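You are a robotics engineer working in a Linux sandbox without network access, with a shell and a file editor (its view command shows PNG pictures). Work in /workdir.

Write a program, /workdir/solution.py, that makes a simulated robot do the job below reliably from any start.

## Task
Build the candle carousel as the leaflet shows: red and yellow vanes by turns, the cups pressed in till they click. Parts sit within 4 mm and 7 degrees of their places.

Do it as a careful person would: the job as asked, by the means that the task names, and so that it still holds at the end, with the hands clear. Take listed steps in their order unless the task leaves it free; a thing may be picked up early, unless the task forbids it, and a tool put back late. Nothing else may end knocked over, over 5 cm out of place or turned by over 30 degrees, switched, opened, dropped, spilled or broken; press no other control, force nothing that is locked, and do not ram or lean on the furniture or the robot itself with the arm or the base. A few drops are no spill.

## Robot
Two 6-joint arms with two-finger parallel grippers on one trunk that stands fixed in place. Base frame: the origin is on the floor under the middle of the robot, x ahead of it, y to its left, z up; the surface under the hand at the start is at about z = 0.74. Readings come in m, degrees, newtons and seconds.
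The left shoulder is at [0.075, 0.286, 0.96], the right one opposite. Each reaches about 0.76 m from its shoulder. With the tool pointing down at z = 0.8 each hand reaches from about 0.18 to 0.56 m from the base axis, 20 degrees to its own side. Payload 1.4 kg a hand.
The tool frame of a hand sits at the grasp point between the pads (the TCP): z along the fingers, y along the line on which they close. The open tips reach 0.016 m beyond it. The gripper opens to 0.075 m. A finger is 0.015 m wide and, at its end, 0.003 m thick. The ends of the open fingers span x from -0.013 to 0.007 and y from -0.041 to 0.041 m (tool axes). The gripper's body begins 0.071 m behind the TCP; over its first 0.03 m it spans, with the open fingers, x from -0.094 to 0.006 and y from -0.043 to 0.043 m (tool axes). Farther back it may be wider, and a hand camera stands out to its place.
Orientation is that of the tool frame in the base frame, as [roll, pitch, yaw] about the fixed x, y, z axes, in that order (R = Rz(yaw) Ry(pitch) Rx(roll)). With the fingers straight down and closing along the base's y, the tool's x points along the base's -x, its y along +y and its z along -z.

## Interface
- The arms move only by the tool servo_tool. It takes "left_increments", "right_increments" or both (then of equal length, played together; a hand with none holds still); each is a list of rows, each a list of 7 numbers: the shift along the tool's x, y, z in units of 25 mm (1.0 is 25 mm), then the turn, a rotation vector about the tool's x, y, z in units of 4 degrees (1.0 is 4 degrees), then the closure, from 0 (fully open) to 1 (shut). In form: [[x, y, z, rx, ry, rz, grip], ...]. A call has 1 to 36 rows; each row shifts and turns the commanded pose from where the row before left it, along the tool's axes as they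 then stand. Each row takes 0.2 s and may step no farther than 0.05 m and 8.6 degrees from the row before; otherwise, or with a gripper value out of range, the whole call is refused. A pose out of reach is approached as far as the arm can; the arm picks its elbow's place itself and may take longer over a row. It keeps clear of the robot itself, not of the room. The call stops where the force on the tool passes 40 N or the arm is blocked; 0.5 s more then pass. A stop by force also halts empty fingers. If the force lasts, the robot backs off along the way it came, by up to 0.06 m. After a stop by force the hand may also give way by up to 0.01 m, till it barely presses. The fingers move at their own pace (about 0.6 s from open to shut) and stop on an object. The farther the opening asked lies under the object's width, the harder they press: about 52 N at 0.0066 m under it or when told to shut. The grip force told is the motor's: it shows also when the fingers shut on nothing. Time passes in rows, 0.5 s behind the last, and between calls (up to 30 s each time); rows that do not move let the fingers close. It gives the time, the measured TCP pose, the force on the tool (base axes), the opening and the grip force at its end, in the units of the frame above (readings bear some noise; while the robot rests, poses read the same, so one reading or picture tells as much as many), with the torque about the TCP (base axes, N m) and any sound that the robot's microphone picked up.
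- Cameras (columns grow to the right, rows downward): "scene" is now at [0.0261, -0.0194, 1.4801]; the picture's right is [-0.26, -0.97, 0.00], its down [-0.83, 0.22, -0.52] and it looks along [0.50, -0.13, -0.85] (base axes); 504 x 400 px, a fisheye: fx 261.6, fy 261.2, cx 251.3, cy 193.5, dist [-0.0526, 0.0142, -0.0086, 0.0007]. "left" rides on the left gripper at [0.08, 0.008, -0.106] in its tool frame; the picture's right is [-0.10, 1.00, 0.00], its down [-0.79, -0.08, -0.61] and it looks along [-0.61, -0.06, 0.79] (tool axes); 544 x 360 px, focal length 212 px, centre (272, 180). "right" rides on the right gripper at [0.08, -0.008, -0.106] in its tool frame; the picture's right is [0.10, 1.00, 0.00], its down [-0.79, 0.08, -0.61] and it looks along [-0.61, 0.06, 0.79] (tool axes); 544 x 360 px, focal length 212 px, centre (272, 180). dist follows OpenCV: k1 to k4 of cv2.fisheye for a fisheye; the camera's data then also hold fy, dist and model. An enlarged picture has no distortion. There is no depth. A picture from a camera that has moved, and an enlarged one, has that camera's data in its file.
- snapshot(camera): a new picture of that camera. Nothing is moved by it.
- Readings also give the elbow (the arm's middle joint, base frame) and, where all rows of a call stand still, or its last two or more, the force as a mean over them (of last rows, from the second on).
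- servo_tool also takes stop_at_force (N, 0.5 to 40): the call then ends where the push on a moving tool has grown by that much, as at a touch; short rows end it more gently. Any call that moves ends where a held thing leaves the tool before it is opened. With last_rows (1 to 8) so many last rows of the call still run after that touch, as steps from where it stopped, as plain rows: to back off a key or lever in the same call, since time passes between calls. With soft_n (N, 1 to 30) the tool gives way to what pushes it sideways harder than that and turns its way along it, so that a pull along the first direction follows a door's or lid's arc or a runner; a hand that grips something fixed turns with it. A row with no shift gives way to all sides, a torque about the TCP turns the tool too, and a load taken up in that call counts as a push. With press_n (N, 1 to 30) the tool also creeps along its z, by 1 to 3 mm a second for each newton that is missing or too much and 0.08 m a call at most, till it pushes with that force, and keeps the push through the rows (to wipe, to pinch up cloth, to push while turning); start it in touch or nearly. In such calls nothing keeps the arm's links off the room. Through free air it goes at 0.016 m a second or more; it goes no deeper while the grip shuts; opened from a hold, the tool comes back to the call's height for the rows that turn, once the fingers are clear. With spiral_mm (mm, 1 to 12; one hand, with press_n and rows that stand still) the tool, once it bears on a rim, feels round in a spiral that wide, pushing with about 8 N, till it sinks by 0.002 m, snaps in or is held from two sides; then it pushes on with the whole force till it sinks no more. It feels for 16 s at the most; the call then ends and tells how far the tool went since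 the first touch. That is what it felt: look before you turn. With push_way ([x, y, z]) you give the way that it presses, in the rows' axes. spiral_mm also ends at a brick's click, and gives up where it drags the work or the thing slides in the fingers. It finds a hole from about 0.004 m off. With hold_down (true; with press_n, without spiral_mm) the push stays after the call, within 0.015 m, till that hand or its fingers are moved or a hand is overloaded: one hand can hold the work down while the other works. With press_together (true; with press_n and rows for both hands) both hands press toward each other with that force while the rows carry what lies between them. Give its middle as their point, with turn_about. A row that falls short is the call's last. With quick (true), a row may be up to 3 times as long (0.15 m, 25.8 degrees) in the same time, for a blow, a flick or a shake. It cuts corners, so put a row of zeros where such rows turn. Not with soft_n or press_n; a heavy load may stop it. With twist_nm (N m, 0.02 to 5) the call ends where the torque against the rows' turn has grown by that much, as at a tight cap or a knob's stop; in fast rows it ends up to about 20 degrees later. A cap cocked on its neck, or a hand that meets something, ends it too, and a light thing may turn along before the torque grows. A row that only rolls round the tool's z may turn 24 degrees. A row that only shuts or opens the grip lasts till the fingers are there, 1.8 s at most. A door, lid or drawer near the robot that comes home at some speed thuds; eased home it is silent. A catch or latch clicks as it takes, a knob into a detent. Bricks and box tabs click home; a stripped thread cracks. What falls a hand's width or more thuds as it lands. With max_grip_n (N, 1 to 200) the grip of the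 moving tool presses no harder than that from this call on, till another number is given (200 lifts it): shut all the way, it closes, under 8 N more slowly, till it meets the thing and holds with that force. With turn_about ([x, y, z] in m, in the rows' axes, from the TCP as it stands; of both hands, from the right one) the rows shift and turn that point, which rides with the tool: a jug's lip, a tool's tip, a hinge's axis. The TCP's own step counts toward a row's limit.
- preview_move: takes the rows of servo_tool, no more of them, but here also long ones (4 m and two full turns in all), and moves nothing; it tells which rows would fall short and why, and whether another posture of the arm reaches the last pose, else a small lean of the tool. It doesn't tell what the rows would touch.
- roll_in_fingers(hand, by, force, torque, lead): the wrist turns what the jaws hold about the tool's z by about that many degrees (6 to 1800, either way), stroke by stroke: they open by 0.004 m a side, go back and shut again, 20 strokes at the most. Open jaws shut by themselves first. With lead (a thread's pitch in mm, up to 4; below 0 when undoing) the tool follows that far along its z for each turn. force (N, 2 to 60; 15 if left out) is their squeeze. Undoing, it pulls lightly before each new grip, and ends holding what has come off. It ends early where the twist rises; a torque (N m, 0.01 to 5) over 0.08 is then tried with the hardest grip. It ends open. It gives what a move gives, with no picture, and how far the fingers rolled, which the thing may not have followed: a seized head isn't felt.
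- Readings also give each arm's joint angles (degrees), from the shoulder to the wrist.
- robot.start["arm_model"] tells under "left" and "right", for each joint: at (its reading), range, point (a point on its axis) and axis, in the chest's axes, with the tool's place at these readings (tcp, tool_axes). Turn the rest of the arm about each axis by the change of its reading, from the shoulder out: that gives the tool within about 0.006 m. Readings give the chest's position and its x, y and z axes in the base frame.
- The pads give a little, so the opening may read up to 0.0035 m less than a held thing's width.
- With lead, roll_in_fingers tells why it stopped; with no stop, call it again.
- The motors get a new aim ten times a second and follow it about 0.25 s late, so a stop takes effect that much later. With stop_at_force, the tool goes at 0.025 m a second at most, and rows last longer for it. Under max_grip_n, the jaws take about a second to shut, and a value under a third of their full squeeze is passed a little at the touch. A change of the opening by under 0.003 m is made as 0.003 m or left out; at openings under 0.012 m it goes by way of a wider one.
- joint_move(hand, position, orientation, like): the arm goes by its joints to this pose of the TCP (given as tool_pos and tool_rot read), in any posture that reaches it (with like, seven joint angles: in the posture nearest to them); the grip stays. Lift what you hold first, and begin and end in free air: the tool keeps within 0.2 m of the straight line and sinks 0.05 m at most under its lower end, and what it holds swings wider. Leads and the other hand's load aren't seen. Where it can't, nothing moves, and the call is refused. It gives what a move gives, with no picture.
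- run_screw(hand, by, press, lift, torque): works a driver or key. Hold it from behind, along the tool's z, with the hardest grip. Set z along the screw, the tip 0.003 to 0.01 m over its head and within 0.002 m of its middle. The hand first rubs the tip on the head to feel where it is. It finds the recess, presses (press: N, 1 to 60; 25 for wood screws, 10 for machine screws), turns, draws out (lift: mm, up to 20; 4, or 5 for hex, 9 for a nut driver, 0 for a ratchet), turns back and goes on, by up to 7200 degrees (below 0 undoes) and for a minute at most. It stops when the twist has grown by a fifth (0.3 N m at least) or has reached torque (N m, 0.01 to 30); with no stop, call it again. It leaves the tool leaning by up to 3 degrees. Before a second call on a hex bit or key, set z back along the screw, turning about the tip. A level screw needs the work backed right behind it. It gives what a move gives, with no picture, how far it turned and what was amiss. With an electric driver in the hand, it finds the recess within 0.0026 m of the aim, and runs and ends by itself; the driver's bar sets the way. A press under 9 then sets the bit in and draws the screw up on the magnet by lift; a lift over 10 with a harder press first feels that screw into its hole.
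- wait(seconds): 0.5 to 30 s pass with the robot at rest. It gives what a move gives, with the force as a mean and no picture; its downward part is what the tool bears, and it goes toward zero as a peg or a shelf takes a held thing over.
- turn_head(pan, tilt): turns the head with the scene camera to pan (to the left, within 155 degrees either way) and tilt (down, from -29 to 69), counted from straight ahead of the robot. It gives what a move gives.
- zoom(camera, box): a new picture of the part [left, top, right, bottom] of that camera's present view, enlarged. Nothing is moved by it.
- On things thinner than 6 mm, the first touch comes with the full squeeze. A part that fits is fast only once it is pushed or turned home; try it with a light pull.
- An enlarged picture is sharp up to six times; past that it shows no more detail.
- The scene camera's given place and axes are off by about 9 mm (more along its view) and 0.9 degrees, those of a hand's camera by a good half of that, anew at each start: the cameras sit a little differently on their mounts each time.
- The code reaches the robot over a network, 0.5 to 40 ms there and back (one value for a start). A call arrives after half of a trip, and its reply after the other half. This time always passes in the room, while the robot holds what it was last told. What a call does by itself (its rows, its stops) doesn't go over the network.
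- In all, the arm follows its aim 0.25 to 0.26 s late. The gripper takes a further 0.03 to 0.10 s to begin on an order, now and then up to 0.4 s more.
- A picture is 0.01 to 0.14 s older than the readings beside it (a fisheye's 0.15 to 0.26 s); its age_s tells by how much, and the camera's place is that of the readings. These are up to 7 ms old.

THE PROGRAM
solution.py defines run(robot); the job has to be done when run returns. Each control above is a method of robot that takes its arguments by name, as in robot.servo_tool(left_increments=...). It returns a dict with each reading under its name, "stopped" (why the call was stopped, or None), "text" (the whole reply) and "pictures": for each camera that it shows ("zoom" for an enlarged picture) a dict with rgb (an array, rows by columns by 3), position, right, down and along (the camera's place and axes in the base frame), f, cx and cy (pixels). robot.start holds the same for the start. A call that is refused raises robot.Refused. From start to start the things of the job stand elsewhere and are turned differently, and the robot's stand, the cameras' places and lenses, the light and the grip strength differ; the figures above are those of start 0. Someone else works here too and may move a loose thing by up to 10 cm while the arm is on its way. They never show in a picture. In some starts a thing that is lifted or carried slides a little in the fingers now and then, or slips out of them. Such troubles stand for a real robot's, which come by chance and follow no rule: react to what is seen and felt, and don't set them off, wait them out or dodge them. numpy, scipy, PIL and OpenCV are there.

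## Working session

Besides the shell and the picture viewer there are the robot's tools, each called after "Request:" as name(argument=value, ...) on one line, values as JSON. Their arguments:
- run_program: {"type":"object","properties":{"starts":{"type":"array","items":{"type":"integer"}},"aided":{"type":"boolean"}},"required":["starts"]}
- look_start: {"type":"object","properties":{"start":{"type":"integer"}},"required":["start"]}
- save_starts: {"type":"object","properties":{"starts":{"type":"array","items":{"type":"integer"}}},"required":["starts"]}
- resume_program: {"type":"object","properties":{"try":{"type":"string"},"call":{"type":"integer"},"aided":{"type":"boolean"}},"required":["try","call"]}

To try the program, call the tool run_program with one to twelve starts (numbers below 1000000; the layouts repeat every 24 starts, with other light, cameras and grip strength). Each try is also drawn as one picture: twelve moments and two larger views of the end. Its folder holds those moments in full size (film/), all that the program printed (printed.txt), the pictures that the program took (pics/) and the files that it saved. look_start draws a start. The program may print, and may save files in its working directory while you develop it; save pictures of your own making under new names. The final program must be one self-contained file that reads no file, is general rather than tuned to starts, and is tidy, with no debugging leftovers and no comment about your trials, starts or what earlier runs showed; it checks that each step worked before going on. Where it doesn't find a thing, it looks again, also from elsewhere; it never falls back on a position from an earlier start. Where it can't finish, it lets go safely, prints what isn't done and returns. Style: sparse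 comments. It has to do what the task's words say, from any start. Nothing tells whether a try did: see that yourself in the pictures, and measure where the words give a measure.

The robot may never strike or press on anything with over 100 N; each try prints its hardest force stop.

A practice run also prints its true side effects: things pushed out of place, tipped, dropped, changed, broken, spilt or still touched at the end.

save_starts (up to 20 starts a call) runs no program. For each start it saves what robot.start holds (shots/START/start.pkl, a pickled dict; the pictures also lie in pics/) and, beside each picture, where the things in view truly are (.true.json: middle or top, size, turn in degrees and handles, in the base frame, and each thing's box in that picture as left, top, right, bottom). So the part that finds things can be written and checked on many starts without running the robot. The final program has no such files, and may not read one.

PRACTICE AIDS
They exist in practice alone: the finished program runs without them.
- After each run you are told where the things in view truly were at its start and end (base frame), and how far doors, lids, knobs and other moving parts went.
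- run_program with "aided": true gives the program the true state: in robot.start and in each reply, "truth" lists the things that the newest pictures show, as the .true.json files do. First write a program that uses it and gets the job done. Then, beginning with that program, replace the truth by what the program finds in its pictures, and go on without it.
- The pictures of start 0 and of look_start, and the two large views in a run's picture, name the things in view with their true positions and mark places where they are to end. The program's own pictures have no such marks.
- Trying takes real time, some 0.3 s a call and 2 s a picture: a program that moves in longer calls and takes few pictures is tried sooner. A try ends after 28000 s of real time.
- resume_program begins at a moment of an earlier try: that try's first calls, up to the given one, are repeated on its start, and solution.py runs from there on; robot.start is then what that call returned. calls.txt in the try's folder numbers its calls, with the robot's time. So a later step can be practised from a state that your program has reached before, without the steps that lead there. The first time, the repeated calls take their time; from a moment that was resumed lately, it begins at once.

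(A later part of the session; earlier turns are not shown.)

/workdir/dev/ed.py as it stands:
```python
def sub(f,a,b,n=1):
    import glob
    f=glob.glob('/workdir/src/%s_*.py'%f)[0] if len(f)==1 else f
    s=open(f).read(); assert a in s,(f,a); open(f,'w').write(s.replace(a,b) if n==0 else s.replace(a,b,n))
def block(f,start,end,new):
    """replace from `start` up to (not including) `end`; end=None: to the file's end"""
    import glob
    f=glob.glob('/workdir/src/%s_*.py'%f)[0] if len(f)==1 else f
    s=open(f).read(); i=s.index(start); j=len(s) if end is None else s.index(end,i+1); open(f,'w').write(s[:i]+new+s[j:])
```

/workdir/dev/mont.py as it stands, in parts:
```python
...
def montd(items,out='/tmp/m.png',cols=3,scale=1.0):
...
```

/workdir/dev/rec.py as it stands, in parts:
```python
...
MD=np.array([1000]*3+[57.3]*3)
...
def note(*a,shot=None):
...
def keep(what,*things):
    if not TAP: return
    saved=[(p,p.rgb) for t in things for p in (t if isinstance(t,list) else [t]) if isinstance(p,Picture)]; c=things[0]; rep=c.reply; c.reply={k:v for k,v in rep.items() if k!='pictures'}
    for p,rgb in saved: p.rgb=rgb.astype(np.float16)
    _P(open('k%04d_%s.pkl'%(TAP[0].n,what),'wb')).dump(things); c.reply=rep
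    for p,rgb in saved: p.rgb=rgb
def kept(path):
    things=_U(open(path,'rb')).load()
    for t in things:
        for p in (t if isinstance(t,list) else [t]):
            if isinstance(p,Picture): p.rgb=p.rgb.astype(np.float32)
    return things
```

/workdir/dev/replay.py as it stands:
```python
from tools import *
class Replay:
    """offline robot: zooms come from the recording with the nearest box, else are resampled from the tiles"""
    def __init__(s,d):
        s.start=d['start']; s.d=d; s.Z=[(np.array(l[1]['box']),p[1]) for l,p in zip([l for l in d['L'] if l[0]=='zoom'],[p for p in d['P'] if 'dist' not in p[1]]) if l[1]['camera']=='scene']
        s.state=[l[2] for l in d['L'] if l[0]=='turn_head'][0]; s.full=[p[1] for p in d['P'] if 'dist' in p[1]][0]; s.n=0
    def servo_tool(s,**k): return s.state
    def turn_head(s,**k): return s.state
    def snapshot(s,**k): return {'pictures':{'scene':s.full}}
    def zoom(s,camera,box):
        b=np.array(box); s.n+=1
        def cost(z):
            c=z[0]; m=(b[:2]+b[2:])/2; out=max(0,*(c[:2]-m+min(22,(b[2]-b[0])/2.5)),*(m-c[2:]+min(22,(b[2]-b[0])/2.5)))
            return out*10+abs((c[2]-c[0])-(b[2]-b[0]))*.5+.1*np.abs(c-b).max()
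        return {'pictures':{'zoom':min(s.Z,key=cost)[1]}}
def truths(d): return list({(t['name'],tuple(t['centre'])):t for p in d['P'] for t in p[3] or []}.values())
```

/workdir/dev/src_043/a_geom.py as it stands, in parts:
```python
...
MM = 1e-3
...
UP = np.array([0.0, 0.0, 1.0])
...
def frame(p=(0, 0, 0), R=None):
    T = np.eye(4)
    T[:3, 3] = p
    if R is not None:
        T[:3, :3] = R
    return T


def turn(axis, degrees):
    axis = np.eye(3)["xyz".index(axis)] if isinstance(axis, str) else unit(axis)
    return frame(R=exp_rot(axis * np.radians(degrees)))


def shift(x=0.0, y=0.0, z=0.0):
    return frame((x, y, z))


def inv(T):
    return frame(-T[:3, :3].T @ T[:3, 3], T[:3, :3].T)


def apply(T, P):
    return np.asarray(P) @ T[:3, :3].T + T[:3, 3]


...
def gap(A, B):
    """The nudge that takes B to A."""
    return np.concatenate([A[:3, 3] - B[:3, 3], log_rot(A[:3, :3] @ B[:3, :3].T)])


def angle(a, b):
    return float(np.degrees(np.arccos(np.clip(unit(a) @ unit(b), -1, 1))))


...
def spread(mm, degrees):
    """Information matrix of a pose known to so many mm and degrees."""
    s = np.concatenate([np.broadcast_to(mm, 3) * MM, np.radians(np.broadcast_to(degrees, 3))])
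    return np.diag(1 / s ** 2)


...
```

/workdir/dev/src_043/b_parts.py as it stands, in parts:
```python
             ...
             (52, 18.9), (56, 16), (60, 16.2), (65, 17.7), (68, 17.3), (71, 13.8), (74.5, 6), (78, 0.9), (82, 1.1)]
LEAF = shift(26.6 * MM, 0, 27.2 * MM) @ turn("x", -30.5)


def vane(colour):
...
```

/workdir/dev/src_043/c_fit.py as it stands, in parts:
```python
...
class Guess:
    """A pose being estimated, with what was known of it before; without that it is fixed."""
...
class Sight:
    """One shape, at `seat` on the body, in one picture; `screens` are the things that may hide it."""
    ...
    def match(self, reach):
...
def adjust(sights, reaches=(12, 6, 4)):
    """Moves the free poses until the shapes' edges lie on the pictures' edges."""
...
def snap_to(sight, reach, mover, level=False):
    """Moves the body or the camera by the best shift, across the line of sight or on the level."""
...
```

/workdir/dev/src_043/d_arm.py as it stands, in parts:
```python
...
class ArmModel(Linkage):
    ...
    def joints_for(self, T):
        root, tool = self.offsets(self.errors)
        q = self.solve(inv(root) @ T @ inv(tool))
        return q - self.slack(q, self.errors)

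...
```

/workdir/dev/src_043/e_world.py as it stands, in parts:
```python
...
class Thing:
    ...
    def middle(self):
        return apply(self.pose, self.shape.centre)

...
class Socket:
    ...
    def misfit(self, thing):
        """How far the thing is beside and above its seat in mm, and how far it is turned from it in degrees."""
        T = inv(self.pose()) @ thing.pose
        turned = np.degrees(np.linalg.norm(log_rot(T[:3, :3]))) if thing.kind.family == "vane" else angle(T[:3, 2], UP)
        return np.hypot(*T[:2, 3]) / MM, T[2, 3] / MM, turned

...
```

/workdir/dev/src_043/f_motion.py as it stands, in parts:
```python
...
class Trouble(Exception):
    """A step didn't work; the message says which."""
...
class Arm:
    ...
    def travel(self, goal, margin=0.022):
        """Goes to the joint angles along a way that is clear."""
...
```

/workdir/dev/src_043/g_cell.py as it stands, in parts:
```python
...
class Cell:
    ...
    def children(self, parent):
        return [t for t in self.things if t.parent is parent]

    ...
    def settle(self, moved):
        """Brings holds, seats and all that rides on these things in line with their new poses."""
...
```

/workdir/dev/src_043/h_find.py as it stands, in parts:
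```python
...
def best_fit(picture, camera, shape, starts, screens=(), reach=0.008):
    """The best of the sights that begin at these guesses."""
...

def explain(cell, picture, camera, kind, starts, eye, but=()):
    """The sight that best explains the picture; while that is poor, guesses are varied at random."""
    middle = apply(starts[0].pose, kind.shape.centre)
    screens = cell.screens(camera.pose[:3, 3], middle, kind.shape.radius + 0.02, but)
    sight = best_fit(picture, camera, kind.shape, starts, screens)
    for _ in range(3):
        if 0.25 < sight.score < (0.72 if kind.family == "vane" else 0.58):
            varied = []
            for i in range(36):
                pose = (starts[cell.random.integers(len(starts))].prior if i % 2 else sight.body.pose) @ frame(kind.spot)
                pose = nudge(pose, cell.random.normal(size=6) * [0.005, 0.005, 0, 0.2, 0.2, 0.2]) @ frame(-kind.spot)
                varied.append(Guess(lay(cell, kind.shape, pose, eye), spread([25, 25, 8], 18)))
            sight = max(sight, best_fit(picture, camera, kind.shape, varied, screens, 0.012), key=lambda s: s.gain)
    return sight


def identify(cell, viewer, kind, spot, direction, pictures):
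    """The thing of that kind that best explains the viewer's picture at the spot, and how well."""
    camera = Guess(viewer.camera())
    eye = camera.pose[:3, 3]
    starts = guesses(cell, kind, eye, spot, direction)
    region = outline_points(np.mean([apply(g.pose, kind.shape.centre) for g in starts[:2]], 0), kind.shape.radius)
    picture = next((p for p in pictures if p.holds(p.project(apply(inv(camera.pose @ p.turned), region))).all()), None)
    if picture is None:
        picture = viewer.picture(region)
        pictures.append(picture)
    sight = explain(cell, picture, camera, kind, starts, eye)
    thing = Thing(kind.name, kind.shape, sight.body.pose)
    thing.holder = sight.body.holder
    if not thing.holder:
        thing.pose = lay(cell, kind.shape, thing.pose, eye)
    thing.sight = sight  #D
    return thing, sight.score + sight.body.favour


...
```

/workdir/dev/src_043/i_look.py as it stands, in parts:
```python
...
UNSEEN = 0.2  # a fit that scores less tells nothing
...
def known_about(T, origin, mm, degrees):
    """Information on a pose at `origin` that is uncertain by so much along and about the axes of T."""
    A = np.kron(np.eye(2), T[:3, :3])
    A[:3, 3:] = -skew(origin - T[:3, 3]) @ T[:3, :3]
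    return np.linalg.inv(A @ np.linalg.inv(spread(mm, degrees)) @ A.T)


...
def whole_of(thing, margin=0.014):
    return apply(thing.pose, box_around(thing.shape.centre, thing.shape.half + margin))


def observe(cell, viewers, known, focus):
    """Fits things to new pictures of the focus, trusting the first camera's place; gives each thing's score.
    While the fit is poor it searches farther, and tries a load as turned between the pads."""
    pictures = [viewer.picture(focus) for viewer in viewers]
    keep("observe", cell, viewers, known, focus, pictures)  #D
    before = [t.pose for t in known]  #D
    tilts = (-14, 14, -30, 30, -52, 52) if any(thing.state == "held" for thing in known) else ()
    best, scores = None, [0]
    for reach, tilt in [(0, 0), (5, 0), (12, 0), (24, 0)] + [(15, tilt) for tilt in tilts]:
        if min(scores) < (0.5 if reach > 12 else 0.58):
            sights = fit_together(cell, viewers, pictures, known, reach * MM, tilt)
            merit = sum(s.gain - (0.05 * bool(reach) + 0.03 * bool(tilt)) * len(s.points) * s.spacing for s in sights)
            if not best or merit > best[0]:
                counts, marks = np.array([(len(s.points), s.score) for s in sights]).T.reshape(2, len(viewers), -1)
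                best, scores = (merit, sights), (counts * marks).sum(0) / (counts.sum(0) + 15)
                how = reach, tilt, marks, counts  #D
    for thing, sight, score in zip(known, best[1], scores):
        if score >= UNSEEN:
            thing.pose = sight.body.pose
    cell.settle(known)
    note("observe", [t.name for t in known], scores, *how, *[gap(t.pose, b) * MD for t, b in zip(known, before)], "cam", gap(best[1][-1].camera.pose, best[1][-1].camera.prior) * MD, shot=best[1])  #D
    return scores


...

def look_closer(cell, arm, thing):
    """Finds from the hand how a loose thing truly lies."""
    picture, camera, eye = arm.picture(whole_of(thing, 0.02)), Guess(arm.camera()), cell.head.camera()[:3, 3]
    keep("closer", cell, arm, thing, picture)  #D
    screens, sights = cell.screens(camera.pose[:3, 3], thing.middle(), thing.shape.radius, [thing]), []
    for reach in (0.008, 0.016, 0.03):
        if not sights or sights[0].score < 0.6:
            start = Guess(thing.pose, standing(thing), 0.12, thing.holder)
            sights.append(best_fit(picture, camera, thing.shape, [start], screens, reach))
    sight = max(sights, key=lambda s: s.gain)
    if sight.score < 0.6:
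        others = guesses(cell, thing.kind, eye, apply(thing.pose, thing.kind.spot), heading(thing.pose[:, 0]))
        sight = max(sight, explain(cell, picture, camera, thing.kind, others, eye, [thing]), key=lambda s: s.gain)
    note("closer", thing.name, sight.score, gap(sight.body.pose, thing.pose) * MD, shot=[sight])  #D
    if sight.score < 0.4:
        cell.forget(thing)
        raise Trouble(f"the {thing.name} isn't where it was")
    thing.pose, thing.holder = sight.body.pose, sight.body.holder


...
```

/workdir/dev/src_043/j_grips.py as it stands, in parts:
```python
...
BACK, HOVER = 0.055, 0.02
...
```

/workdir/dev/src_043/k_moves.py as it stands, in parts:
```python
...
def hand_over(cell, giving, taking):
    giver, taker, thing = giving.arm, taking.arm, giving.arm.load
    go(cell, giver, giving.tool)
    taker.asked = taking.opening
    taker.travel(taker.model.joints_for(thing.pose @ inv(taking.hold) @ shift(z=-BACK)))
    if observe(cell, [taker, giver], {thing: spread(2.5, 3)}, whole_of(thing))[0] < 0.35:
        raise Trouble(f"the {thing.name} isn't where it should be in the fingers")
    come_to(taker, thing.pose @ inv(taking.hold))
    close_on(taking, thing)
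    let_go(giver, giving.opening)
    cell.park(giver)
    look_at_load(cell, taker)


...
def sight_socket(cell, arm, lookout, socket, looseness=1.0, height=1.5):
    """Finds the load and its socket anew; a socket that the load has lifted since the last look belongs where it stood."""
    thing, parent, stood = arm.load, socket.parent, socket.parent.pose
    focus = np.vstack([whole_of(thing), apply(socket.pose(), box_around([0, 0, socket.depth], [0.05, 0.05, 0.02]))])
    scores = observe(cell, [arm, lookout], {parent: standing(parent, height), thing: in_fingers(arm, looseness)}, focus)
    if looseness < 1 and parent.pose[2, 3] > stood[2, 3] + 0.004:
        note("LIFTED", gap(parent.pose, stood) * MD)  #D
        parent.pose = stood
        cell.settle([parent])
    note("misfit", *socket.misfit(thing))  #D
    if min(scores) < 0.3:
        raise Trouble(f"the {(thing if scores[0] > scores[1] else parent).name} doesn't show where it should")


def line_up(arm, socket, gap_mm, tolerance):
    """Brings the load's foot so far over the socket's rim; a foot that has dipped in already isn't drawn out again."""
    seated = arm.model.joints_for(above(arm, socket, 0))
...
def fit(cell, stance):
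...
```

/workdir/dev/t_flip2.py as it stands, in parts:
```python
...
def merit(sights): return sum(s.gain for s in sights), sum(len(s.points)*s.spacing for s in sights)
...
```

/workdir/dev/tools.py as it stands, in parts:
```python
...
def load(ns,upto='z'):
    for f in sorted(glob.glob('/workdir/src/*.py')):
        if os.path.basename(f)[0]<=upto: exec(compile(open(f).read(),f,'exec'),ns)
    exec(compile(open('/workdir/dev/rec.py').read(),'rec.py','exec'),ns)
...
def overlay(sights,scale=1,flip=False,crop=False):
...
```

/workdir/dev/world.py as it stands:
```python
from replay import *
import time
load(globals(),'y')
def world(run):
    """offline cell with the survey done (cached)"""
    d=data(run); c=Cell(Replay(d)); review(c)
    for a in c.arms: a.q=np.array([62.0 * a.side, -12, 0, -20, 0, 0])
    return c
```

```bash
cd /workdir/dev; cat > e_tmp.py <<'E'
from ed import *
sub('b','''LEAF = shift(26.6 * MM, 0, 27.2 * MM) @ turn("x", -30.5)
''','''LEAF = shift(26.6 * MM, 0, 27.2 * MM) @ turn("x", -30.5)
FLIP = LEAF @ turn("x", 180) @ inv(LEAF)  # turns a vane over so that its leaf looks the same
''')
sub('h','''def explain(cell''','''def either_way_up(sight):
    """The better of a vane's sight and that of its flipped twin."""
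    body = sight.body
    pose = body.pose @ FLIP
    twin = Guess(pose, known_about(frame(apply(pose, sight.shape.centre)), pose[:3, 3], [6, 6, 4], 6), body.favour)
    return max(sight, best_fit(sight.picture, sight.camera, sight.shape, [twin], sight.screens, 0.004), key=lambda s: s.gain)


def explain(cell''')
sub('h','''    sight = explain(cell, picture, camera, kind, starts, eye)
    thing = Thing''','''    sight = explain(cell, picture, camera, kind, starts, eye)
    if kind.family == "vane" and not sight.body.holder:
        sight = either_way_up(sight)
    thing = Thing''')
sub('i','''    note("closer",''','''    if thing.kind.family == "vane" and not sight.body.holder:
        sight = either_way_up(sight)
    note("closer",''')
block('i','def observe(','def look_closer(','''def merit(sights, doubt=0.0):
    return sum(s.gain - doubt * len(s.points) * s.spacing for s in sights)


def scores_of(sights, things):
    """Each thing's score over all its sights; few points in view count for little."""
    counts, marks = np.array([(len(s.points), s.score) for s in sights]).T.reshape(2, -1, len(things))
    return (counts * marks).sum(0) / (counts.sum(0) + 15)


def observe(cell, viewers, known, focus):
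    """Fits a load and other things to new pictures of the focus, trusting the first camera's place; gives their scores.
    While the fit is poor it searches farther, and tries the load as turned between the pads."""
    pictures = [viewer.picture(focus) for viewer in viewers]
    keep("observe", cell, viewers, known, focus, pictures)  #D
    before = [t.pose for t in known]  #D
    arm, fits = next(arm for arm in cell.arms if arm.load in known), []
    for reach, tilt in [(0, 0), (5, 0), (12, 0), (24, 0)] + [(15, tilt) for tilt in (-14, 14, -30, 30, -52, 52)]:
        starts = {arm.load: arm.pose() @ turn("y", tilt) @ arm.hold} if tilt else {}
        sights = fit_together(cell, viewers, pictures, known, reach * MM, starts)
        fits.append((merit(sights, 0.05 * bool(reach) + 0.03 * bool(tilt)), sights))
        best = max(fits, key=lambda fit: fit[0])[1]
        if best is sights: how = reach, tilt  #D
        if scores_of(best, known).min() >= (0.58 if reach < 12 else 0.5):
            break
    if arm.load.kind.family == "vane":
        starts = {thing: sight.body.pose for thing, sight in zip(known, best)}
        flipped = fit_together(cell, viewers, pictures, known, 0, {**starts, arm.load: starts[arm.load] @ FLIP})
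        if merit(flipped, 0.03) > merit(best) and scores_of(flipped, known).min() > 0.5:
            best = flipped
            how = how[0], 180  #D
    scores = scores_of(best, known)
    for thing, sight, score in zip(known, best, scores):
        if score >= UNSEEN:
            thing.pose = sight.body.pose
    cell.settle(known)
    note("observe", [t.name for t in known], scores, *how, np.array([s.score for s in best]), np.array([len(s.points) for s in best]), *[gap(t.pose, b) * MD for t, b in zip(known, before)], "cam", gap(best[-1].camera.pose, best[-1].camera.prior) * MD, shot=best)  #D
    return scores


def fit_together(cell, viewers, pictures, known, reach, starts):
    """Sights of each thing in each picture, fitted after a search for shifts of up to `reach`; some begin at `starts`."""
    bodies = {thing: Guess(starts.get(thing, thing.pose), information) for thing, information in known.items()}
    sights, riders = [], []
    for viewer, picture in zip(viewers, pictures):
        camera = Guess(viewer.camera(), spread(2, 0.3) if sights else None)
        eye = camera.pose[:3, 3]
        for i, (thing, body) in enumerate(bodies.items()):
            screens = cell.screens(eye, thing.middle(), thing.shape.radius, [thing])
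            sights.append(Sight(picture, camera, thing.shape, body, screens, 300))
            own = thing is viewer.load
            landmark = camera.known is not None and not i and (own or thing.state != "held")
            if reach and (landmark or not own or thing not in starts):
                pixels = min(reach, 5 * MM if own else reach) * picture.f / np.linalg.norm(thing.middle() - eye)
                snap_to(sights[-1], int(np.clip(pixels, 4, 120)), camera if landmark else body)
            riders += [Sight(picture, camera, t.shape, body, cell.screens(eye, t.middle(), t.shape.radius, [t]), 110, t.seat)
                       for t in cell.children(thing) if t not in known and t.name in ("pumpkin", "cup")]
    adjust(sights + riders, (12, 8, 5, 4))
    return sights


''')
sub('k','''    taker.travel(taker.model.joints_for(thing.pose @ inv(taking.hold) @ shift(z=-BACK)))
    if observe(cell, [taker, giver], {thing: spread(2.5, 3)}, whole_of(thing))[0] < 0.35:
        raise Trouble(f"the {thing.name} isn't where it should be in the fingers")
''','''    planned = thing.pose
    taker.travel(taker.model.joints_for(planned @ inv(taking.hold) @ shift(z=-BACK)))
    score = observe(cell, [taker, giver], {thing: spread(2.5, 3)}, whole_of(thing))[0]
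    if score < 0.35 or angle(thing.pose[:3, 2], planned[:3, 2]) > 25:
        raise Trouble(f"the {thing.name} isn't where it should be in the fingers")
''')
sub('k','''doesn't show where it should")

''','''doesn't show where it should")
    if socket.misfit(thing)[2] > 65:
        raise Trouble(f"the {thing.name} is held the wrong way up")

''')
E
python3 e_tmp.py; cd ..; diff -r dev/src_043 src | grep -c .; sed -n 1,60p dev/tools.py; python3 - <<'E'
import re
print([l for l in open('/workdir/src/a_geom.py') if l.startswith('def ')])
E
```

```text
96
import sys,pickle,glob,os
sys.path.insert(0,'/workdir/dev')
import numpy as np, cv2
from mont import montd
np.set_printoptions(precision=2,suppress=True,linewidth=170)
def load(ns,upto='z'):
    for f in sorted(glob.glob('/workdir/src/*.py')):
        if os.path.basename(f)[0]<=upto: exec(compile(open(f).read(),f,'exec'),ns)
    exec(compile(open('/workdir/dev/rec.py').read(),'rec.py','exec'),ns)
def data(run): return pickle.load(open(glob.glob(f'/workdir/runs/{run}*/data.pkl')[0],'rb'))
def overlay(sights,scale=1,flip=False,crop=False):
    im=np.clip(sights[0].picture.rgb,0,255).astype(np.uint8); im=cv2.resize(im,None,fx=scale,fy=scale,interpolation=cv2.INTER_CUBIC)
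    for s in sights:
        s.match(4)
        if not len(s.points): continue
        s.pull(1.0)
        for u,q in zip(s.pixels,s.support):
            cv2.circle(im,tuple(np.round(((u+0.5)*scale-0.5)*16).astype(int).tolist()),14,(0,255,0) if q>0.3 else (0,80,255),-1,cv2.LINE_AA,4)
    if crop:
        u=np.vstack([s.pixels for s in sights if len(s.points)])*scale; a=np.maximum(u.min(0)-20,0).astype(int); b=(u.max(0)+20).astype(int); im=im[a[1]:b[1],a[0]:b[0]]
    return im[::-1,::-1].copy() if flip else im
def shapefit(ns,build,par,sig,sights,iters=4,reach=5,verbose=True):
    """joint fit of shape parameters (dict) and free poses"""
    bld=lambda p,key: build(p) if key is None else build(p,key)
    apply=ns['apply']; keys=[k for k in par if sig.get(k,sig['*'])>0]; p0=dict(par)
    free=list({id(g): g for s in sights for g in (s.camera, s.body) if g.known is not None}.values())
    slot={id(g):slice(6*i,6*i+6) for i,g in enumerate(free)}; n=6*len(free)
    for it in range(iters):
        SH={key:(bld(par,key),[bld({**par,k:par[k]+1e-3},key) for k in keys]) for key in {getattr(s,'key',None) for s in sights}}
        H=np.zeros((n+len(keys),)*2); b=np.zeros(n+len(keys)); rs=[]
        for g in free:
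            H[slot[id(g)],slot[id(g)]]+=g.known; b[slot[id(g)]]+=g.known@ns['gap'](g.prior,g.pose)
        for i,k in enumerate(keys):
            w=1/sig.get(k,sig['*'])**2; H[n+i,n+i]+=w; b[n+i]+=w*(p0[k]-par[k])
        for s in sights:
            sh,ds=SH[getattr(s,'key',None)]; s.shape=sh; s.match(reach)
            if not len(s.points): continue
            r,w,Jb,Jc=s.pull(max(1.2,reach*0.45)); J=np.zeros((len(r),len(b))); rs.append(s.score)
            for g,P in ((s.body,Jb),(s.camera,Jc)):
                if g.known is not None: J[:,slot[id(g)]]+=P
            for i,d in enumerate(ds):
                dP=np.zeros((len(r),3))
                for j in np.unique(s.solid):
                    m=s.solid==j; dv=(d.drawn[j].vertices-sh.drawn[j].vertices)[sh.drawn[j].edges[s.edge[m]]]
                    dP[m]=dv[:,0]*(1-s.along[m])+dv[:,1]*s.along[m]
                J[:,n+i]=((dP@s.body.pose[:3,:3].T)*Jb[:,:3]).sum(1)/1e-3
            w=w*4
            H+=J.T@(J*w[:,None]); b+=J.T@(r*w)
        C=np.linalg.inv(H); st=C@b
        for g in free: g.pose=ns['nudge'](g.pose,st[slot[id(g)]])
        par={**par,**{k:par[k]+st[n+i] for i,k in enumerate(keys)}}
    for s in sights: s.shape=bld(par,getattr(s,'key',None))
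    if verbose: print('score %.2f'%np.mean(rs),' '.join('%s=%.2f(%.2f)'%(k,par[k],C[n+i,n+i]**.5) for i,k in enumerate(keys)))
    return par
['def unit(v):\n', 'def cross(a, b):\n', 'def skew(v):\n', 'def exp_rot(v):\n', 'def log_rot(R):\n', 'def frame(p=(0, 0, 0), R=None):\n', 'def turn(axis, degrees):\n', 'def shift(x=0.0, y=0.0, z=0.0):\n', 'def inv(T):\n', 'def apply(T, P):\n', 'def nudge(T, d):\n', 'def gap(A, B):\n', 'def angle(a, b):\n', 'def swing(a, b):\n', 'def heading(v):\n', 'def wrap(degrees, period=360.0):\n', 'def spread(mm, degrees):\n', 'def circle(x, y, r, sides=24):\n', 'def oblong(x, y, length, width):\n', 'def ring_of(polygon, count):\n']
```

```bash
cd /workdir/dev; cat > t_flip3.py <<'E'
from world import *
import world as W,glob,sys,re
got=[]; W.note=lambda *a,**k: got.append(a)
for r in sys.argv[1:]:
  for d in sorted(glob.glob('/workdir/runs/%s*'%r)):
    old={int(m[1]):m[2] for l in open(d+'/log.txt') for m in [re.match(r"(\d+) \S+ observe \[.*?\] \[(.*?)\]",l)] if m}
    n=0
    for f in sorted(glob.glob(d+'/k*_observe.pkl')):
        cell,viewers,known,focus,pics=kept(f); k=int(f[-16:-12])
        if cell.head: cell.head.load=None
        for w,p in zip(viewers,pics): w.picture=lambda focus,p=p:p
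        s=observe(cell,viewers,known,focus); a=got[-1]; n+=1
        o=np.array([float(x) for x in old[k].split()])
        if a[4]==180 or np.abs(o-s).max()>.06: print(d.split('/')[-1],k,a[1],o,'->',fmt(s),a[3],a[4],fmt(a[5]),flush=True)
    for f in sorted(glob.glob(d+'/k*_closer.pkl')):
        cell,arm,thing,picture=kept(f); before=thing.pose
        if thing.kind.family!='vane': continue
        arm.picture=lambda focus:picture
        try: look_closer(cell,arm,thing)
        except Trouble as e: print(f,e); continue
        if angle(before[:3,2],thing.pose[:3,2])>20: print(d.split('/')[-1],f[-16:],fmt(got[-1][2]),angle(before[:3,2],UP),'->',angle(thing.pose[:3,2],UP))
    print(d,n,flush=True)
E
(timeout 400 python3 t_flip3.py 044 042_start4 042_start51 042_start52 042_start54 > /tmp/f1.txt 2>&1 &  timeout 400 python3 t_flip3.py 042_start55 042_start57 042_start59 042_start6 042_start9 > /tmp/f2.txt 2>&1; wait); cat /tmp/f1.txt /tmp/f2.txt | cut -c1-170
```

```text
044_start29 687 ['red vane'] [0.7] -> [0.82] 0 180 [0.86 0.84]
044_start29 692 ['red vane'] [0.7] -> [0.73] 0 180 [0.65 0.85]
044_start29 708 ['red vane'] [0.5] -> [0.74] 0 180 [0.66 0.82]
044_start29 715 ['hub', 'red vane'] [0.6 0.4] -> [0.63 0.66] 0 180 [0.55 0.70 0.73 0.69]
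044_start29 721 ['hub', 'red vane'] [0.7 0.4] -> [0.65 0.67] 0 180 [0.54 0.72 0.73 0.67]
044_start29 733 ['hub', 'red vane'] [0.7 0.5] -> [0.66 0.69] 0 180 [0.52 0.74 0.76 0.70]
044_start29 k0676_closer.pkl 0.82 150.76914700420707 -> 28.75718883879247
/workdir/runs/044_start29 79
044_start77 767 ['red vane'] [0.7] -> [0.82] 0 180 [0.87 0.83]
044_start77 772 ['red vane'] [0.7] -> [0.76] 0 180 [0.74 0.82]
044_start77 786 ['red vane'] [0.5] -> [0.74] 0 180 [0.71 0.81]
044_start77 794 ['hub', 'red vane'] [0.7 0.4] -> [0.66 0.68] 0 180 [0.57 0.78 0.77 0.68]
044_start77 798 ['hub', 'red vane'] [0.7 0.4] -> [0.68 0.65] 0 180 [0.62 0.76 0.76 0.64]
044_start77 810 ['hub', 'red vane'] [0.7 0.4] -> [0.65 0.67] 0 180 [0.45 0.73 0.72 0.68]
044_start77 k0756_closer.pkl 0.81 150.7584670875593 -> 28.633331929831122
/workdir/runs/044_start77 81
/workdir/runs/042_start48 70
/workdir/runs/042_start49 70
042_start51 725 ['red vane'] [0.5] -> [0.61] 5 180 [0.49 0.72]
/workdir/runs/042_start51 72
/workdir/runs/042_start52 72
/workdir/runs/042_start55 74
/workdir/runs/042_start57 76
/workdir/runs/042_start59 72
042_start61 883 ['yellow vane'] [0.7] -> [0.79] 0 180 [0.80 0.86]
/workdir/runs/042_start61 67
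/workdir/runs/042_start63 68
042_start65 988 ['hub', 'yellow vane'] [0.4 0.6] -> [0.53 0.63] 5 0 [0.41 0.66 0.69 0.69]
/workdir/runs/042_start65 70
042_start91 279 ['turntable', 'pumpkin'] [0.3 0.5] -> [0.54 0.64] 24 0 [0.53 0.70 0.59 0.59]
042_start91 285 ['turntable', 'pumpkin'] [0.3 0.5] -> [0.52 0.66] 24 0 [0.52 0.69 0.56 0.72]
042_start91 296 ['turntable', 'pumpkin'] [0.3 0.5] -> [0.47 0.57] 24 0 [0.45 0.57 0.54 0.71]
042_start91 352 ['turntable', 'pumpkin'] [0.3 0.5] -> [0.46 0.59] 24 0 [0.47 0.65 0.49 0.59]
042_start91 371 ['turntable', 'pumpkin'] [0.4 0.6] -> [0.53 0.64] 24 0 [0.52 0.65 0.58 0.70]
042_start91 375 ['turntable', 'pumpkin'] [0.4 0.6] -> [0.53 0.67] 24 0 [0.51 0.67 0.60 0.75]
042_start91 384 ['turntable', 'pumpkin'] [0.3 0.4] -> [0.47 0.62] 24 0 [0.45 0.65 0.54 0.66]
042_start91 451 ['base', 'cup'] [0.4 0.5] -> [0.64 0.68] 24 0 [0.63 0.73 0.70 0.69]
042_start91 492 ['base', 'cup'] [0.5 0.4] -> [0.62 0.65] 24 0 [0.86 0.72 0.50 0.64]
```

```bash
cd /workdir/dev; cat > e_tmp.py <<'E'
from ed import *
sub('i','''        flipped = fit_together(cell, viewers, pictures, known, 0, {**starts, arm.load: starts[arm.load] @ FLIP})
        if merit(flipped, 0.03) > merit(best) and scores_of(flipped, known).min() > 0.5:
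''','''        same, flipped = (fit_together(cell, viewers, pictures, known, 0, {**starts, arm.load: starts[arm.load] @ T})
                         for T in (np.eye(4), FLIP))
        note("flip?", merit(best), merit(same), merit(flipped), merit(flipped, 0.03), scores_of(flipped, known))  #D
        if merit(flipped, 0.03) > max(merit(same), merit(best)) and scores_of(flipped, known).min() > 0.5:
''')
E
python3 e_tmp.py; cat > t_one.py <<'E'
from world import *
import world as W,glob,sys
items=[]
def nt(*a,shot=None):
    print(*[fmt(x) for x in a][:7])
    if shot:
        for p in {id(s.picture):s.picture for s in shot}.values(): items.append((tag,overlay([s for s in shot if s.picture is p])))
W.note=nt
for tag in sys.argv[1:]:
    r,k=tag.split(':'); f=glob.glob('/workdir/runs/%s*/k%04d_observe.pkl'%(r,int(k)))[0]
    cell,viewers,known,focus,pics=kept(f)
    if cell.head: cell.head.load=None
    for w,p in zip(viewers,pics): w.picture=lambda focus,p=p:p
    print(tag); observe(cell,viewers,known,focus)
montd(items,cols=2,scale=1)
E
python3 t_one.py 042_start51:725 042_start61:883; grep -E "^7(0|1|2|3|4)[0-9] " ../runs/042_start51/log.txt | cut -c1-200
```

```text
042_start51:725
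flip? 167.89 395.08 234.71 210.90 [0.61]
observe ['red vane'] [0.50] 5 0 [0.57 0.50] [118.0 226.0]
042_start61:883
flip? 355.72 451.77 436.33 408.21 [0.79]
observe ['yellow vane'] [0.72] 0 0 [0.72 0.81] [227.0 130.0]
700 1084/2151 observe ['red vane'] [0.59] 0 0 [0.54 0.69] [96.0 131.0] [-3.5 0.1 2.5 0.0 -0.2 -0.0] cam [0.6 1.2 0.4 0.2 -0.1 -0.1]
701 1085/2153 CHECKPOINT 701 
701 1085/2154 ROUTE red vane 1.88 held left 0.00 [5.7 -0.2 32.4] meet right 0.66 0 lean 9.08 89.19
705 1103/2189 observe ['red vane'] [0.45] 0 0 [0.44 0.53] [198.0 110.0] [0.7 -0.0 -2.1 0.7 -1.9 1.2] cam [-1.4 1.3 -2.5 -0.6 -0.4 0.5]
714 1119/2213 at grasp [0.18 -0.78 -0.27 0.02 0.05 -0.22]
715 1120/2215 closed red vane 0.00 1.50
715 1120/2215 TROUBLE the fingers missed the red vane
725 1132/2239 observe ['red vane'] [0.50] 5 0 [0.57 0.50] [117.0 226.0] [-0.1 6.9 0.8 10.8 0.2 -2.8] cam [-0.1 0.2 1.8 -0.0 -0.1 0.2]
731 1143/2261 carousel [0.81 0.66 0.72 0.73 0.87 0.80 0.73 0.69 0.73 0.81 0.70 0.85 0.82] [0.49 0.09] [90.8, 64.6, 93.1]
732 1147/2265 CHECKPOINT 732 
732 1147/2267 ROUTE red vane 1.88 held left 0.00 [6.0 0.2 33.6] meet right 0.61 0 lean 29.65 73.69
736 1158/2289 observe ['red vane'] [0.51] 0 0 [0.50 0.57] [235.0 155.0] [1.2 0.8 -2.1 1.3 0.9 0.7] cam [0.3 0.9 -4.1 -0.5 -0.3 0.3]
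742 1167/2309 at grasp [-0.82 -0.40 -0.56 0.15 -0.23 0.04]
743 1168/2313 closed red vane 1.90 1.50
```

View /tmp/m.png

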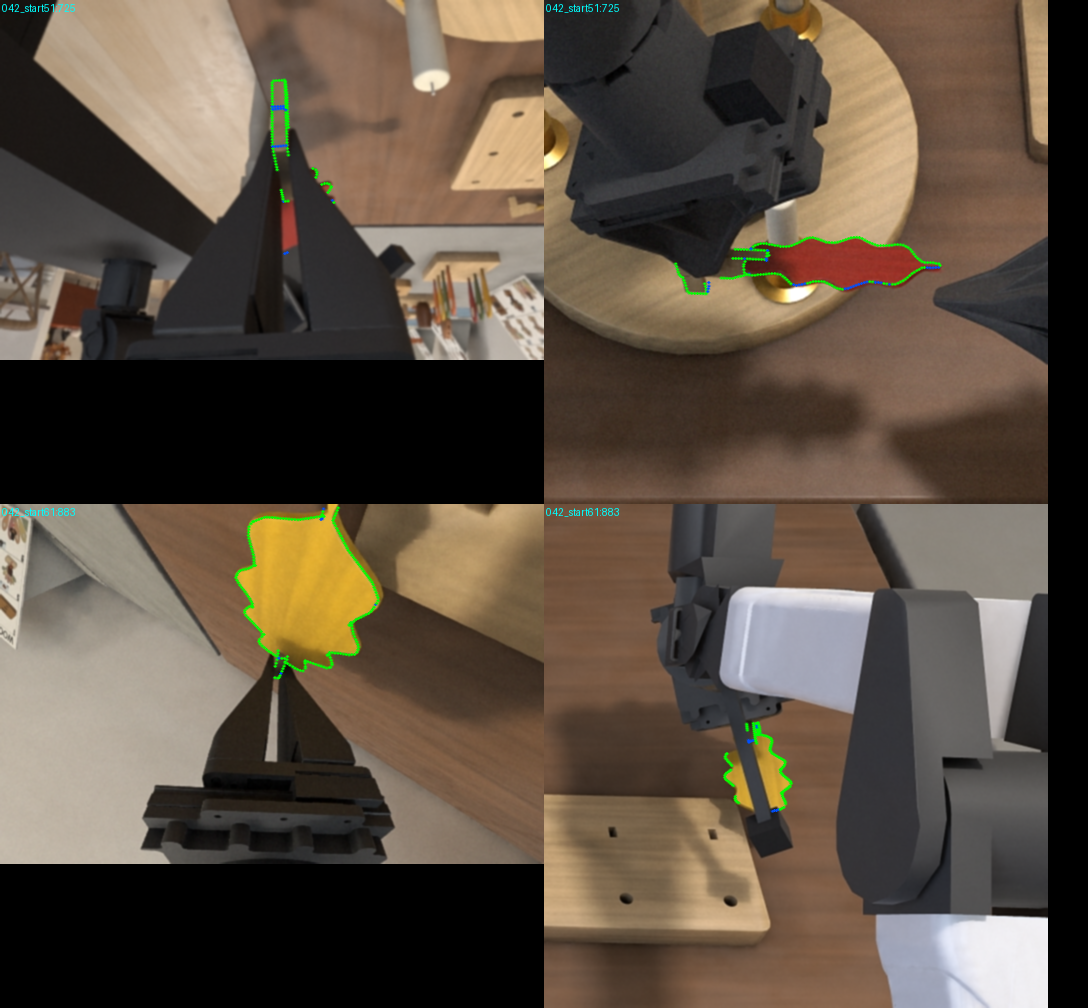

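```bash
cd /workdir/dev; cat > t_same.py <<'E'
from world import *
import world as W,glob,sys,re
got=[]
def nt(*a,shot=None):
    if shot: got.append(shot)
W.note=nt
for r in sys.argv[1:]:
  for d in sorted(glob.glob('/workdir/runs/%s*'%r)):
    n=0
    for f in sorted(glob.glob(d+'/k*_observe.pkl')):
        cell,viewers,known,focus,pics=kept(f); k=int(f[-16:-12])
        if cell.head: cell.head.load=None
        for w,p in zip(viewers,pics): w.picture=lambda focus,p=p:p
        first=[t.pose for t in known]
        s=observe(cell,viewers,known,focus); best=got[-1]; n+=1
        same=fit_together(cell,viewers,pics,known,0,{t:x.body.pose for t,x in zip(known,best)})
        L=sum(len(x.points)*x.spacing for x in same)
        rel=(merit(same)-merit(best))/max(L,1)
        if rel>0.03: print(d.split('/')[-1],k,[t.name for t in known],'rel %.2f'%rel,fmt(s),fmt(scores_of(same,known)),'first',fmt(gap(best[len(known)-1].body.pose,first[-1])*MD),'more',*[fmt(gap(a.body.pose,b.body.pose)*MD) for a,b,_ in zip(same,best,known)],flush=True)
    print(d,n,flush=True)
E
(timeout 330 python3 t_same.py 042_start4 042_start51 042_start52 042_start54 > /tmp/f1.txt 2>&1 &  timeout 330 python3 t_same.py 042_start55 042_start57 042_start59 042_start6 > /tmp/f2.txt 2>&1; wait); cat /tmp/f1.txt /tmp/f2.txt | cut -c1-220
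```

```text
/workdir/runs/042_start48 70
042_start49 681 ['red vane'] rel 0.07 [0.41] [0.45] first [-3.2 0.9 -1.1 0.4 1.0 0.1] more [-2.2 0.4 -0.5 -0.6 -1.2 -0.2]
042_start49 775 ['hub', 'red vane'] rel 0.04 [0.65 0.63] [0.69 0.65] first [-0.2 -3.0 -0.4 -0.3 0.1 -1.8] more [0.19 0.04 -0.07 0.12 -0.31 0.50] [0.2 1.1 0.4 0.1 -0.2 0.6]
/workdir/runs/042_start49 70
042_start51 725 ['red vane'] rel 0.23 [0.50] [0.72] first [-0.1 6.9 0.8 10.9 0.2 -2.8] more [0.6 1.9 1.6 2.6 -0.6 0.2]
/workdir/runs/042_start51 72
042_start52 1007 ['hub', 'yellow vane'] rel 0.04 [0.64 0.68] [0.69 0.71] first [-0.6 -0.9 1.2 -0.9 -0.6 -0.5] more [0.48 -0.14 -0.13 -0.00 -0.06 0.12] [0.49 0.35 -0.20 0.29 -0.01 0.30]
042_start52 1080 ['hub', 'yellow vane'] rel 0.04 [0.56 0.41] [0.62 0.41] first [0.4 1.8 -0.5 3.6 -1.6 -0.5] more [0.15 -0.04 -0.22 -0.02 0.21 0.06] [0.11 -0.30 -0.03 0.30 0.03 0.37]
/workdir/runs/042_start52 72
042_start54 911 ['hub', 'red vane'] rel 0.03 [0.56 0.66] [0.60 0.66] first [-0.97 0.58 0.84 -0.17 0.54 0.08] more [0.19 -0.11 -0.27 0.21 0.09 0.08] [0.26 -0.13 -0.23 -0.02 -0.11 -0.02]
/workdir/runs/042_start55 74
/workdir/runs/042_start57 76
042_start59 821 ['hub', 'red vane'] rel 0.05 [0.55 0.71] [0.62 0.70] first [-1.8 0.4 0.8 -0.1 0.5 0.1] more [0.36 -0.04 -0.40 0.14 0.18 0.24] [0.43 -0.11 -0.27 0.02 -0.14 0.01]
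042_start59 985 ['yellow vane'] rel 0.03 [0.71] [0.74] first [-1.2 2.7 -2.8 0.8 0.5 1.0] more [-1.4 -0.4 0.7 -0.0 0.3 -0.2]
042_start59 1023 ['hub', 'yellow vane'] rel 0.03 [0.59 0.74] [0.64 0.74] first [1.0 -2.0 1.0 -0.8 0.2 -0.5] more [0.13 -0.11 -0.31 0.23 0.20 0.06] [0.28 -0.33 0.02 0.07 0.13 -0.12]
/workdir/runs/042_start59 72
042_start61 845 ['hub', 'yellow vane'] rel 0.03 [0.55 0.69] [0.66 0.70] first [0.49 0.05 -0.23 0.33 -0.46 0.76] more [-0.20 0.02 0.05 0.02 -0.16 -0.79] [-0.21 0.06 0.09 0.03 -0.07 0.03]
042_start61 883 ['yellow vane'] rel 0.11 [0.72] [0.81] first [-3.0 -0.0 -0.2 -0.6 0.7 -0.2] more [-1.0 0.1 1.1 -0.7 -0.5 -0.1]
/workdir/runs/042_start61 67
/workdir/runs/042_start63 68
```

```bash
cd /workdir/dev; cat > e_tmp.py <<'E'
from ed import *
sub('i','''        note("flip?", merit(best), merit(same), merit(flipped), merit(flipped, 0.03), scores_of(flipped, known))  #D
''','')
sub('i','''            how = how[0], 180  #D
''','''            how = how[0], 180  #D
        elif merit(same, 0.05) > merit(best):
            best = same
''')
sub('i','''    While the fit is poor it searches farther, and tries the load as turned between the pads."""''','''    While the fit is poor it searches farther, and tries the load as turned between the pads; a vane is tried flipped too."""''')
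E
python3 e_tmp.py; cat > t_flip4.py <<'E'
from world import *
import world as W,glob,sys,re
W.note=lambda *a,**k:None
orig=either_way_up
def spy(sight):
    body=sight.body; pose=body.pose@FLIP
    twin=Guess(pose,known_about(frame(apply(pose,sight.shape.centre)),pose[:3,3],[6,6,4],6),body.favour)
    t=best_fit(sight.picture,sight.camera,sight.shape,[twin],sight.screens,0.004)
    if sight.score>.45: print(run,fmt(apply(body.pose,sight.shape.centre)),'fav %.2f up %3.0f score %.2f gain %3.0f | up %3.0f score %.2f gain %3.0f'%(body.favour,angle(body.pose[:3,2],UP),sight.score,sight.gain,angle(t.body.pose[:3,2],UP),t.score,t.gain),'FLIP' if t.gain>sight.gain else '',flush=True)
    return max(sight,t,key=lambda s:s.gain)
W.either_way_up=spy
for run in sys.argv[1:]:
    try: world(run)
    except Exception as e: print(run,'EXC',repr(e))
E
ls ../runs/*/data.pkl | cut -d/ -f3 | tail -42 | tr '\n' ' '; R=$(ls ../runs/*/data.pkl | cut -d/ -f3 | grep -E '^0(3[89]|4)' ); A=$(echo "$R" | awk 'NR%2'); B=$(echo "$R" | awk 'NR%2==0'); (timeout 300 python3 t_flip4.py $A > /tmp/f1.txt 2>&1 &  timeout 300 python3 t_flip4.py $B > /tmp/f2.txt 2>&1; wait); echo; cat /tmp/f1.txt /tmp/f2.txt | cut -c1-150
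```

```text
027_start3 028_start20 028_start21 028_start22 028_start23 029_start36 029_start38 029_start40 029_start43 030_start10 030_start11 030_start19 030_start7 031_start26 031_start27 031_start29 031_start30 031_start32 031_start34 031_start42 031_start67 035_start67 036_start67 037_start67 038_start67 039_start67 040_start67 041_start67 042_start48 042_start49 042_start51 042_start52 042_start54 042_start55 042_start57 042_start59 042_start61 042_start63 042_start65 042_start91 044_start29 044_start77 
038_start67 EXC IndexError('list index out of range')
040_start67 EXC IndexError('list index out of range')
042_start48 EXC IndexError('list index out of range')
042_start51 EXC IndexError('list index out of range')
042_start54 EXC IndexError('list index out of range')
042_start57 EXC IndexError('list index out of range')
042_start61 EXC IndexError('list index out of range')
042_start65 EXC IndexError('list index out of range')
044_start29 EXC IndexError('list index out of range')
039_start67 EXC IndexError('list index out of range')
041_start67 EXC IndexError('list index out of range')
042_start49 EXC IndexError('list index out of range')
042_start52 EXC IndexError('list index out of range')
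042_start55 EXC IndexError('list index out of range')
042_start59 EXC IndexError('list index out of range')
042_start63 EXC IndexError('list index out of range')
042_start91 EXC IndexError('list index out of range')
044_start77 EXC IndexError('list index out of range')
```

```bash
cd /workdir/dev; cat picrobot.py; echo ------; cat t_find.py | head -40; echo -----; cat t_review.py | head -30; ls ../runs/042_start48/pics | head -20; ls ../shots | head -30
```

```text
from tools import *
import json
class PicRobot:
    """offline robot that plays back a run's replies and pictures in order"""
    class Refused(Exception): pass
    def __init__(s,run):
        s.dir=glob.glob('/workdir/runs/%s*'%run)[0]; s.d=data(run); s.start=s.d['start']; s.i=0
        s.files=sorted(f for f in glob.glob(s.dir+'/pics/*.png') if not os.path.basename(f).startswith('000')); s.k=0
    def pic(s,f):
        d=json.load(open(f[:-4]+'.json')); d['rgb']=cv2.imread(f)[...,::-1].copy(); return d
    def __getattr__(s,name):
        def f(**kw):
            l=s.d['L'][s.i]; s.i+=1; assert l[0]==name,(l[0],name,s.i)
            r=dict(l[2]); r['text']=l[3]
            if name in('zoom','snapshot'):
                r['pictures']={'zoom' if name=='zoom' else kw['camera']:s.pic(s.files[s.k])}; s.k+=1
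            return r
        return f
------
from replay import *
import time
load(globals(),'y')
ims=[]
for run in sys.argv[1:]:
    d=data(run); R=Replay(d); c=Cell(R); t0=time.time(); review(c); T=truths(d); o=''
    b=[t for t in T if 'base' in t['name']][0]; off=c.base.middle()-b['centre']; off[2]=0
    for t in c.things:
        if not t.kind: continue
        cand=[x for x in T if x['name'].split()[-1]==t.kind.family]; x=min(cand,key=lambda x:np.linalg.norm(t.middle()-off-x['centre']),default=None)
        e=np.linalg.norm(t.middle()-off-x['centre'])*1000 if x else 999; tilt=angle(t.pose[:3,2],UP)
        o+=' %s%s:%.2f/%s'%(t.name[:3],'H' if t.holder else '',t.sight.score,'%.0f'%e+('' if abs(tilt-x['tilt'])<7 else '!%d~%d'%(tilt,x['tilt'])) if e<50 else '?%d'%tilt)
        if t.sight.score<.6 or 6<e<50 or (e<50 and abs(tilt-x['tilt'])>=7): ims.append((run[-2:]+t.name,cv2.resize(overlay([t.sight],scale=2,crop=True),(200,200))))
    print(run,'%.0fs'%(time.time()-t0),R.n,len(c.things),o)
if ims: montd(ims[:32],cols=8)
-----
from world import *
import world as W, json, re
def pic(run,n):
    fs=sorted((f for f in glob.glob('/workdir/runs/%s/pics/*.png'%run) if not os.path.basename(f).startswith('000')),key=lambda f:int(os.path.basename(f).split('_')[0]))
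    ns=[int(l.split()[0]) for l in open('/workdir/runs/%s/calls.txt'%run) if l.split()[-1] in('zoom','snapshot')]
    f=fs[ns.index(n)]; d=json.load(open(f[:-4]+'.json')); d['rgb']=cv2.imread(f)[...,::-1].copy(); return d
class R:
    def __init__(s,run,ns): s.run,s.ns=run,list(ns)
    def zoom(s,camera,box): n=s.ns.pop(0) if len(s.ns)>1 else s.ns[0]; return {'pictures':{'zoom':pic(s.run,n)}}
def one(run,n):
    calls=dict((int(l.split()[0]),l.split()[3]) for l in open('/workdir/runs/%s/calls.txt'%run) if l.split()[0].isdigit())
    m=n
    while calls[m-1]=='zoom': m-=1
    fs=[f for f in sorted(glob.glob('/workdir/runs/%s/ck*.pkl'%run)) if int(f[-8:-4])<n]
    c=restore(fs[-1]); c.robot=R(run,range(m,n+1)); c.head.load=None
    for a in c.arms:
        if a.load: c.forget(a.load); a.load=None
        a.q=a.rest
    W.search=lambda *a:None; t0=time.time(); review(c)
    print(run,n,m,{k:len(c.named(k,'set')) for k in KINDS if c.named(k,'set')},'%.1fs'%(time.time()-t0))
if __name__=='__main__':
    for a in sys.argv[1:]:
        run,ns=a.split(':')
        ns=[int(x) for x in ns.split(',')] if ns else [int(l.split()[0]) for l in open('/workdir/runs/%s/log.txt'%run) if ' carousel ' in l][3:]
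        for n in ns: one(run,n)
000_left.json
000_left.png
000_right.json
000_right.png
000_scene.json
000_scene.png
005_scene.json
005_scene.png
006_zoom.json
006_zoom.png
007_zoom.json
007_zoom.png
008_zoom.json
008_zoom.png
009_zoom.json
009_zoom.png
010_zoom.json
010_zoom.png
011_zoom.json
011_zoom.png
0
1
10
11
2
3
4
5
6
7
8
9
```

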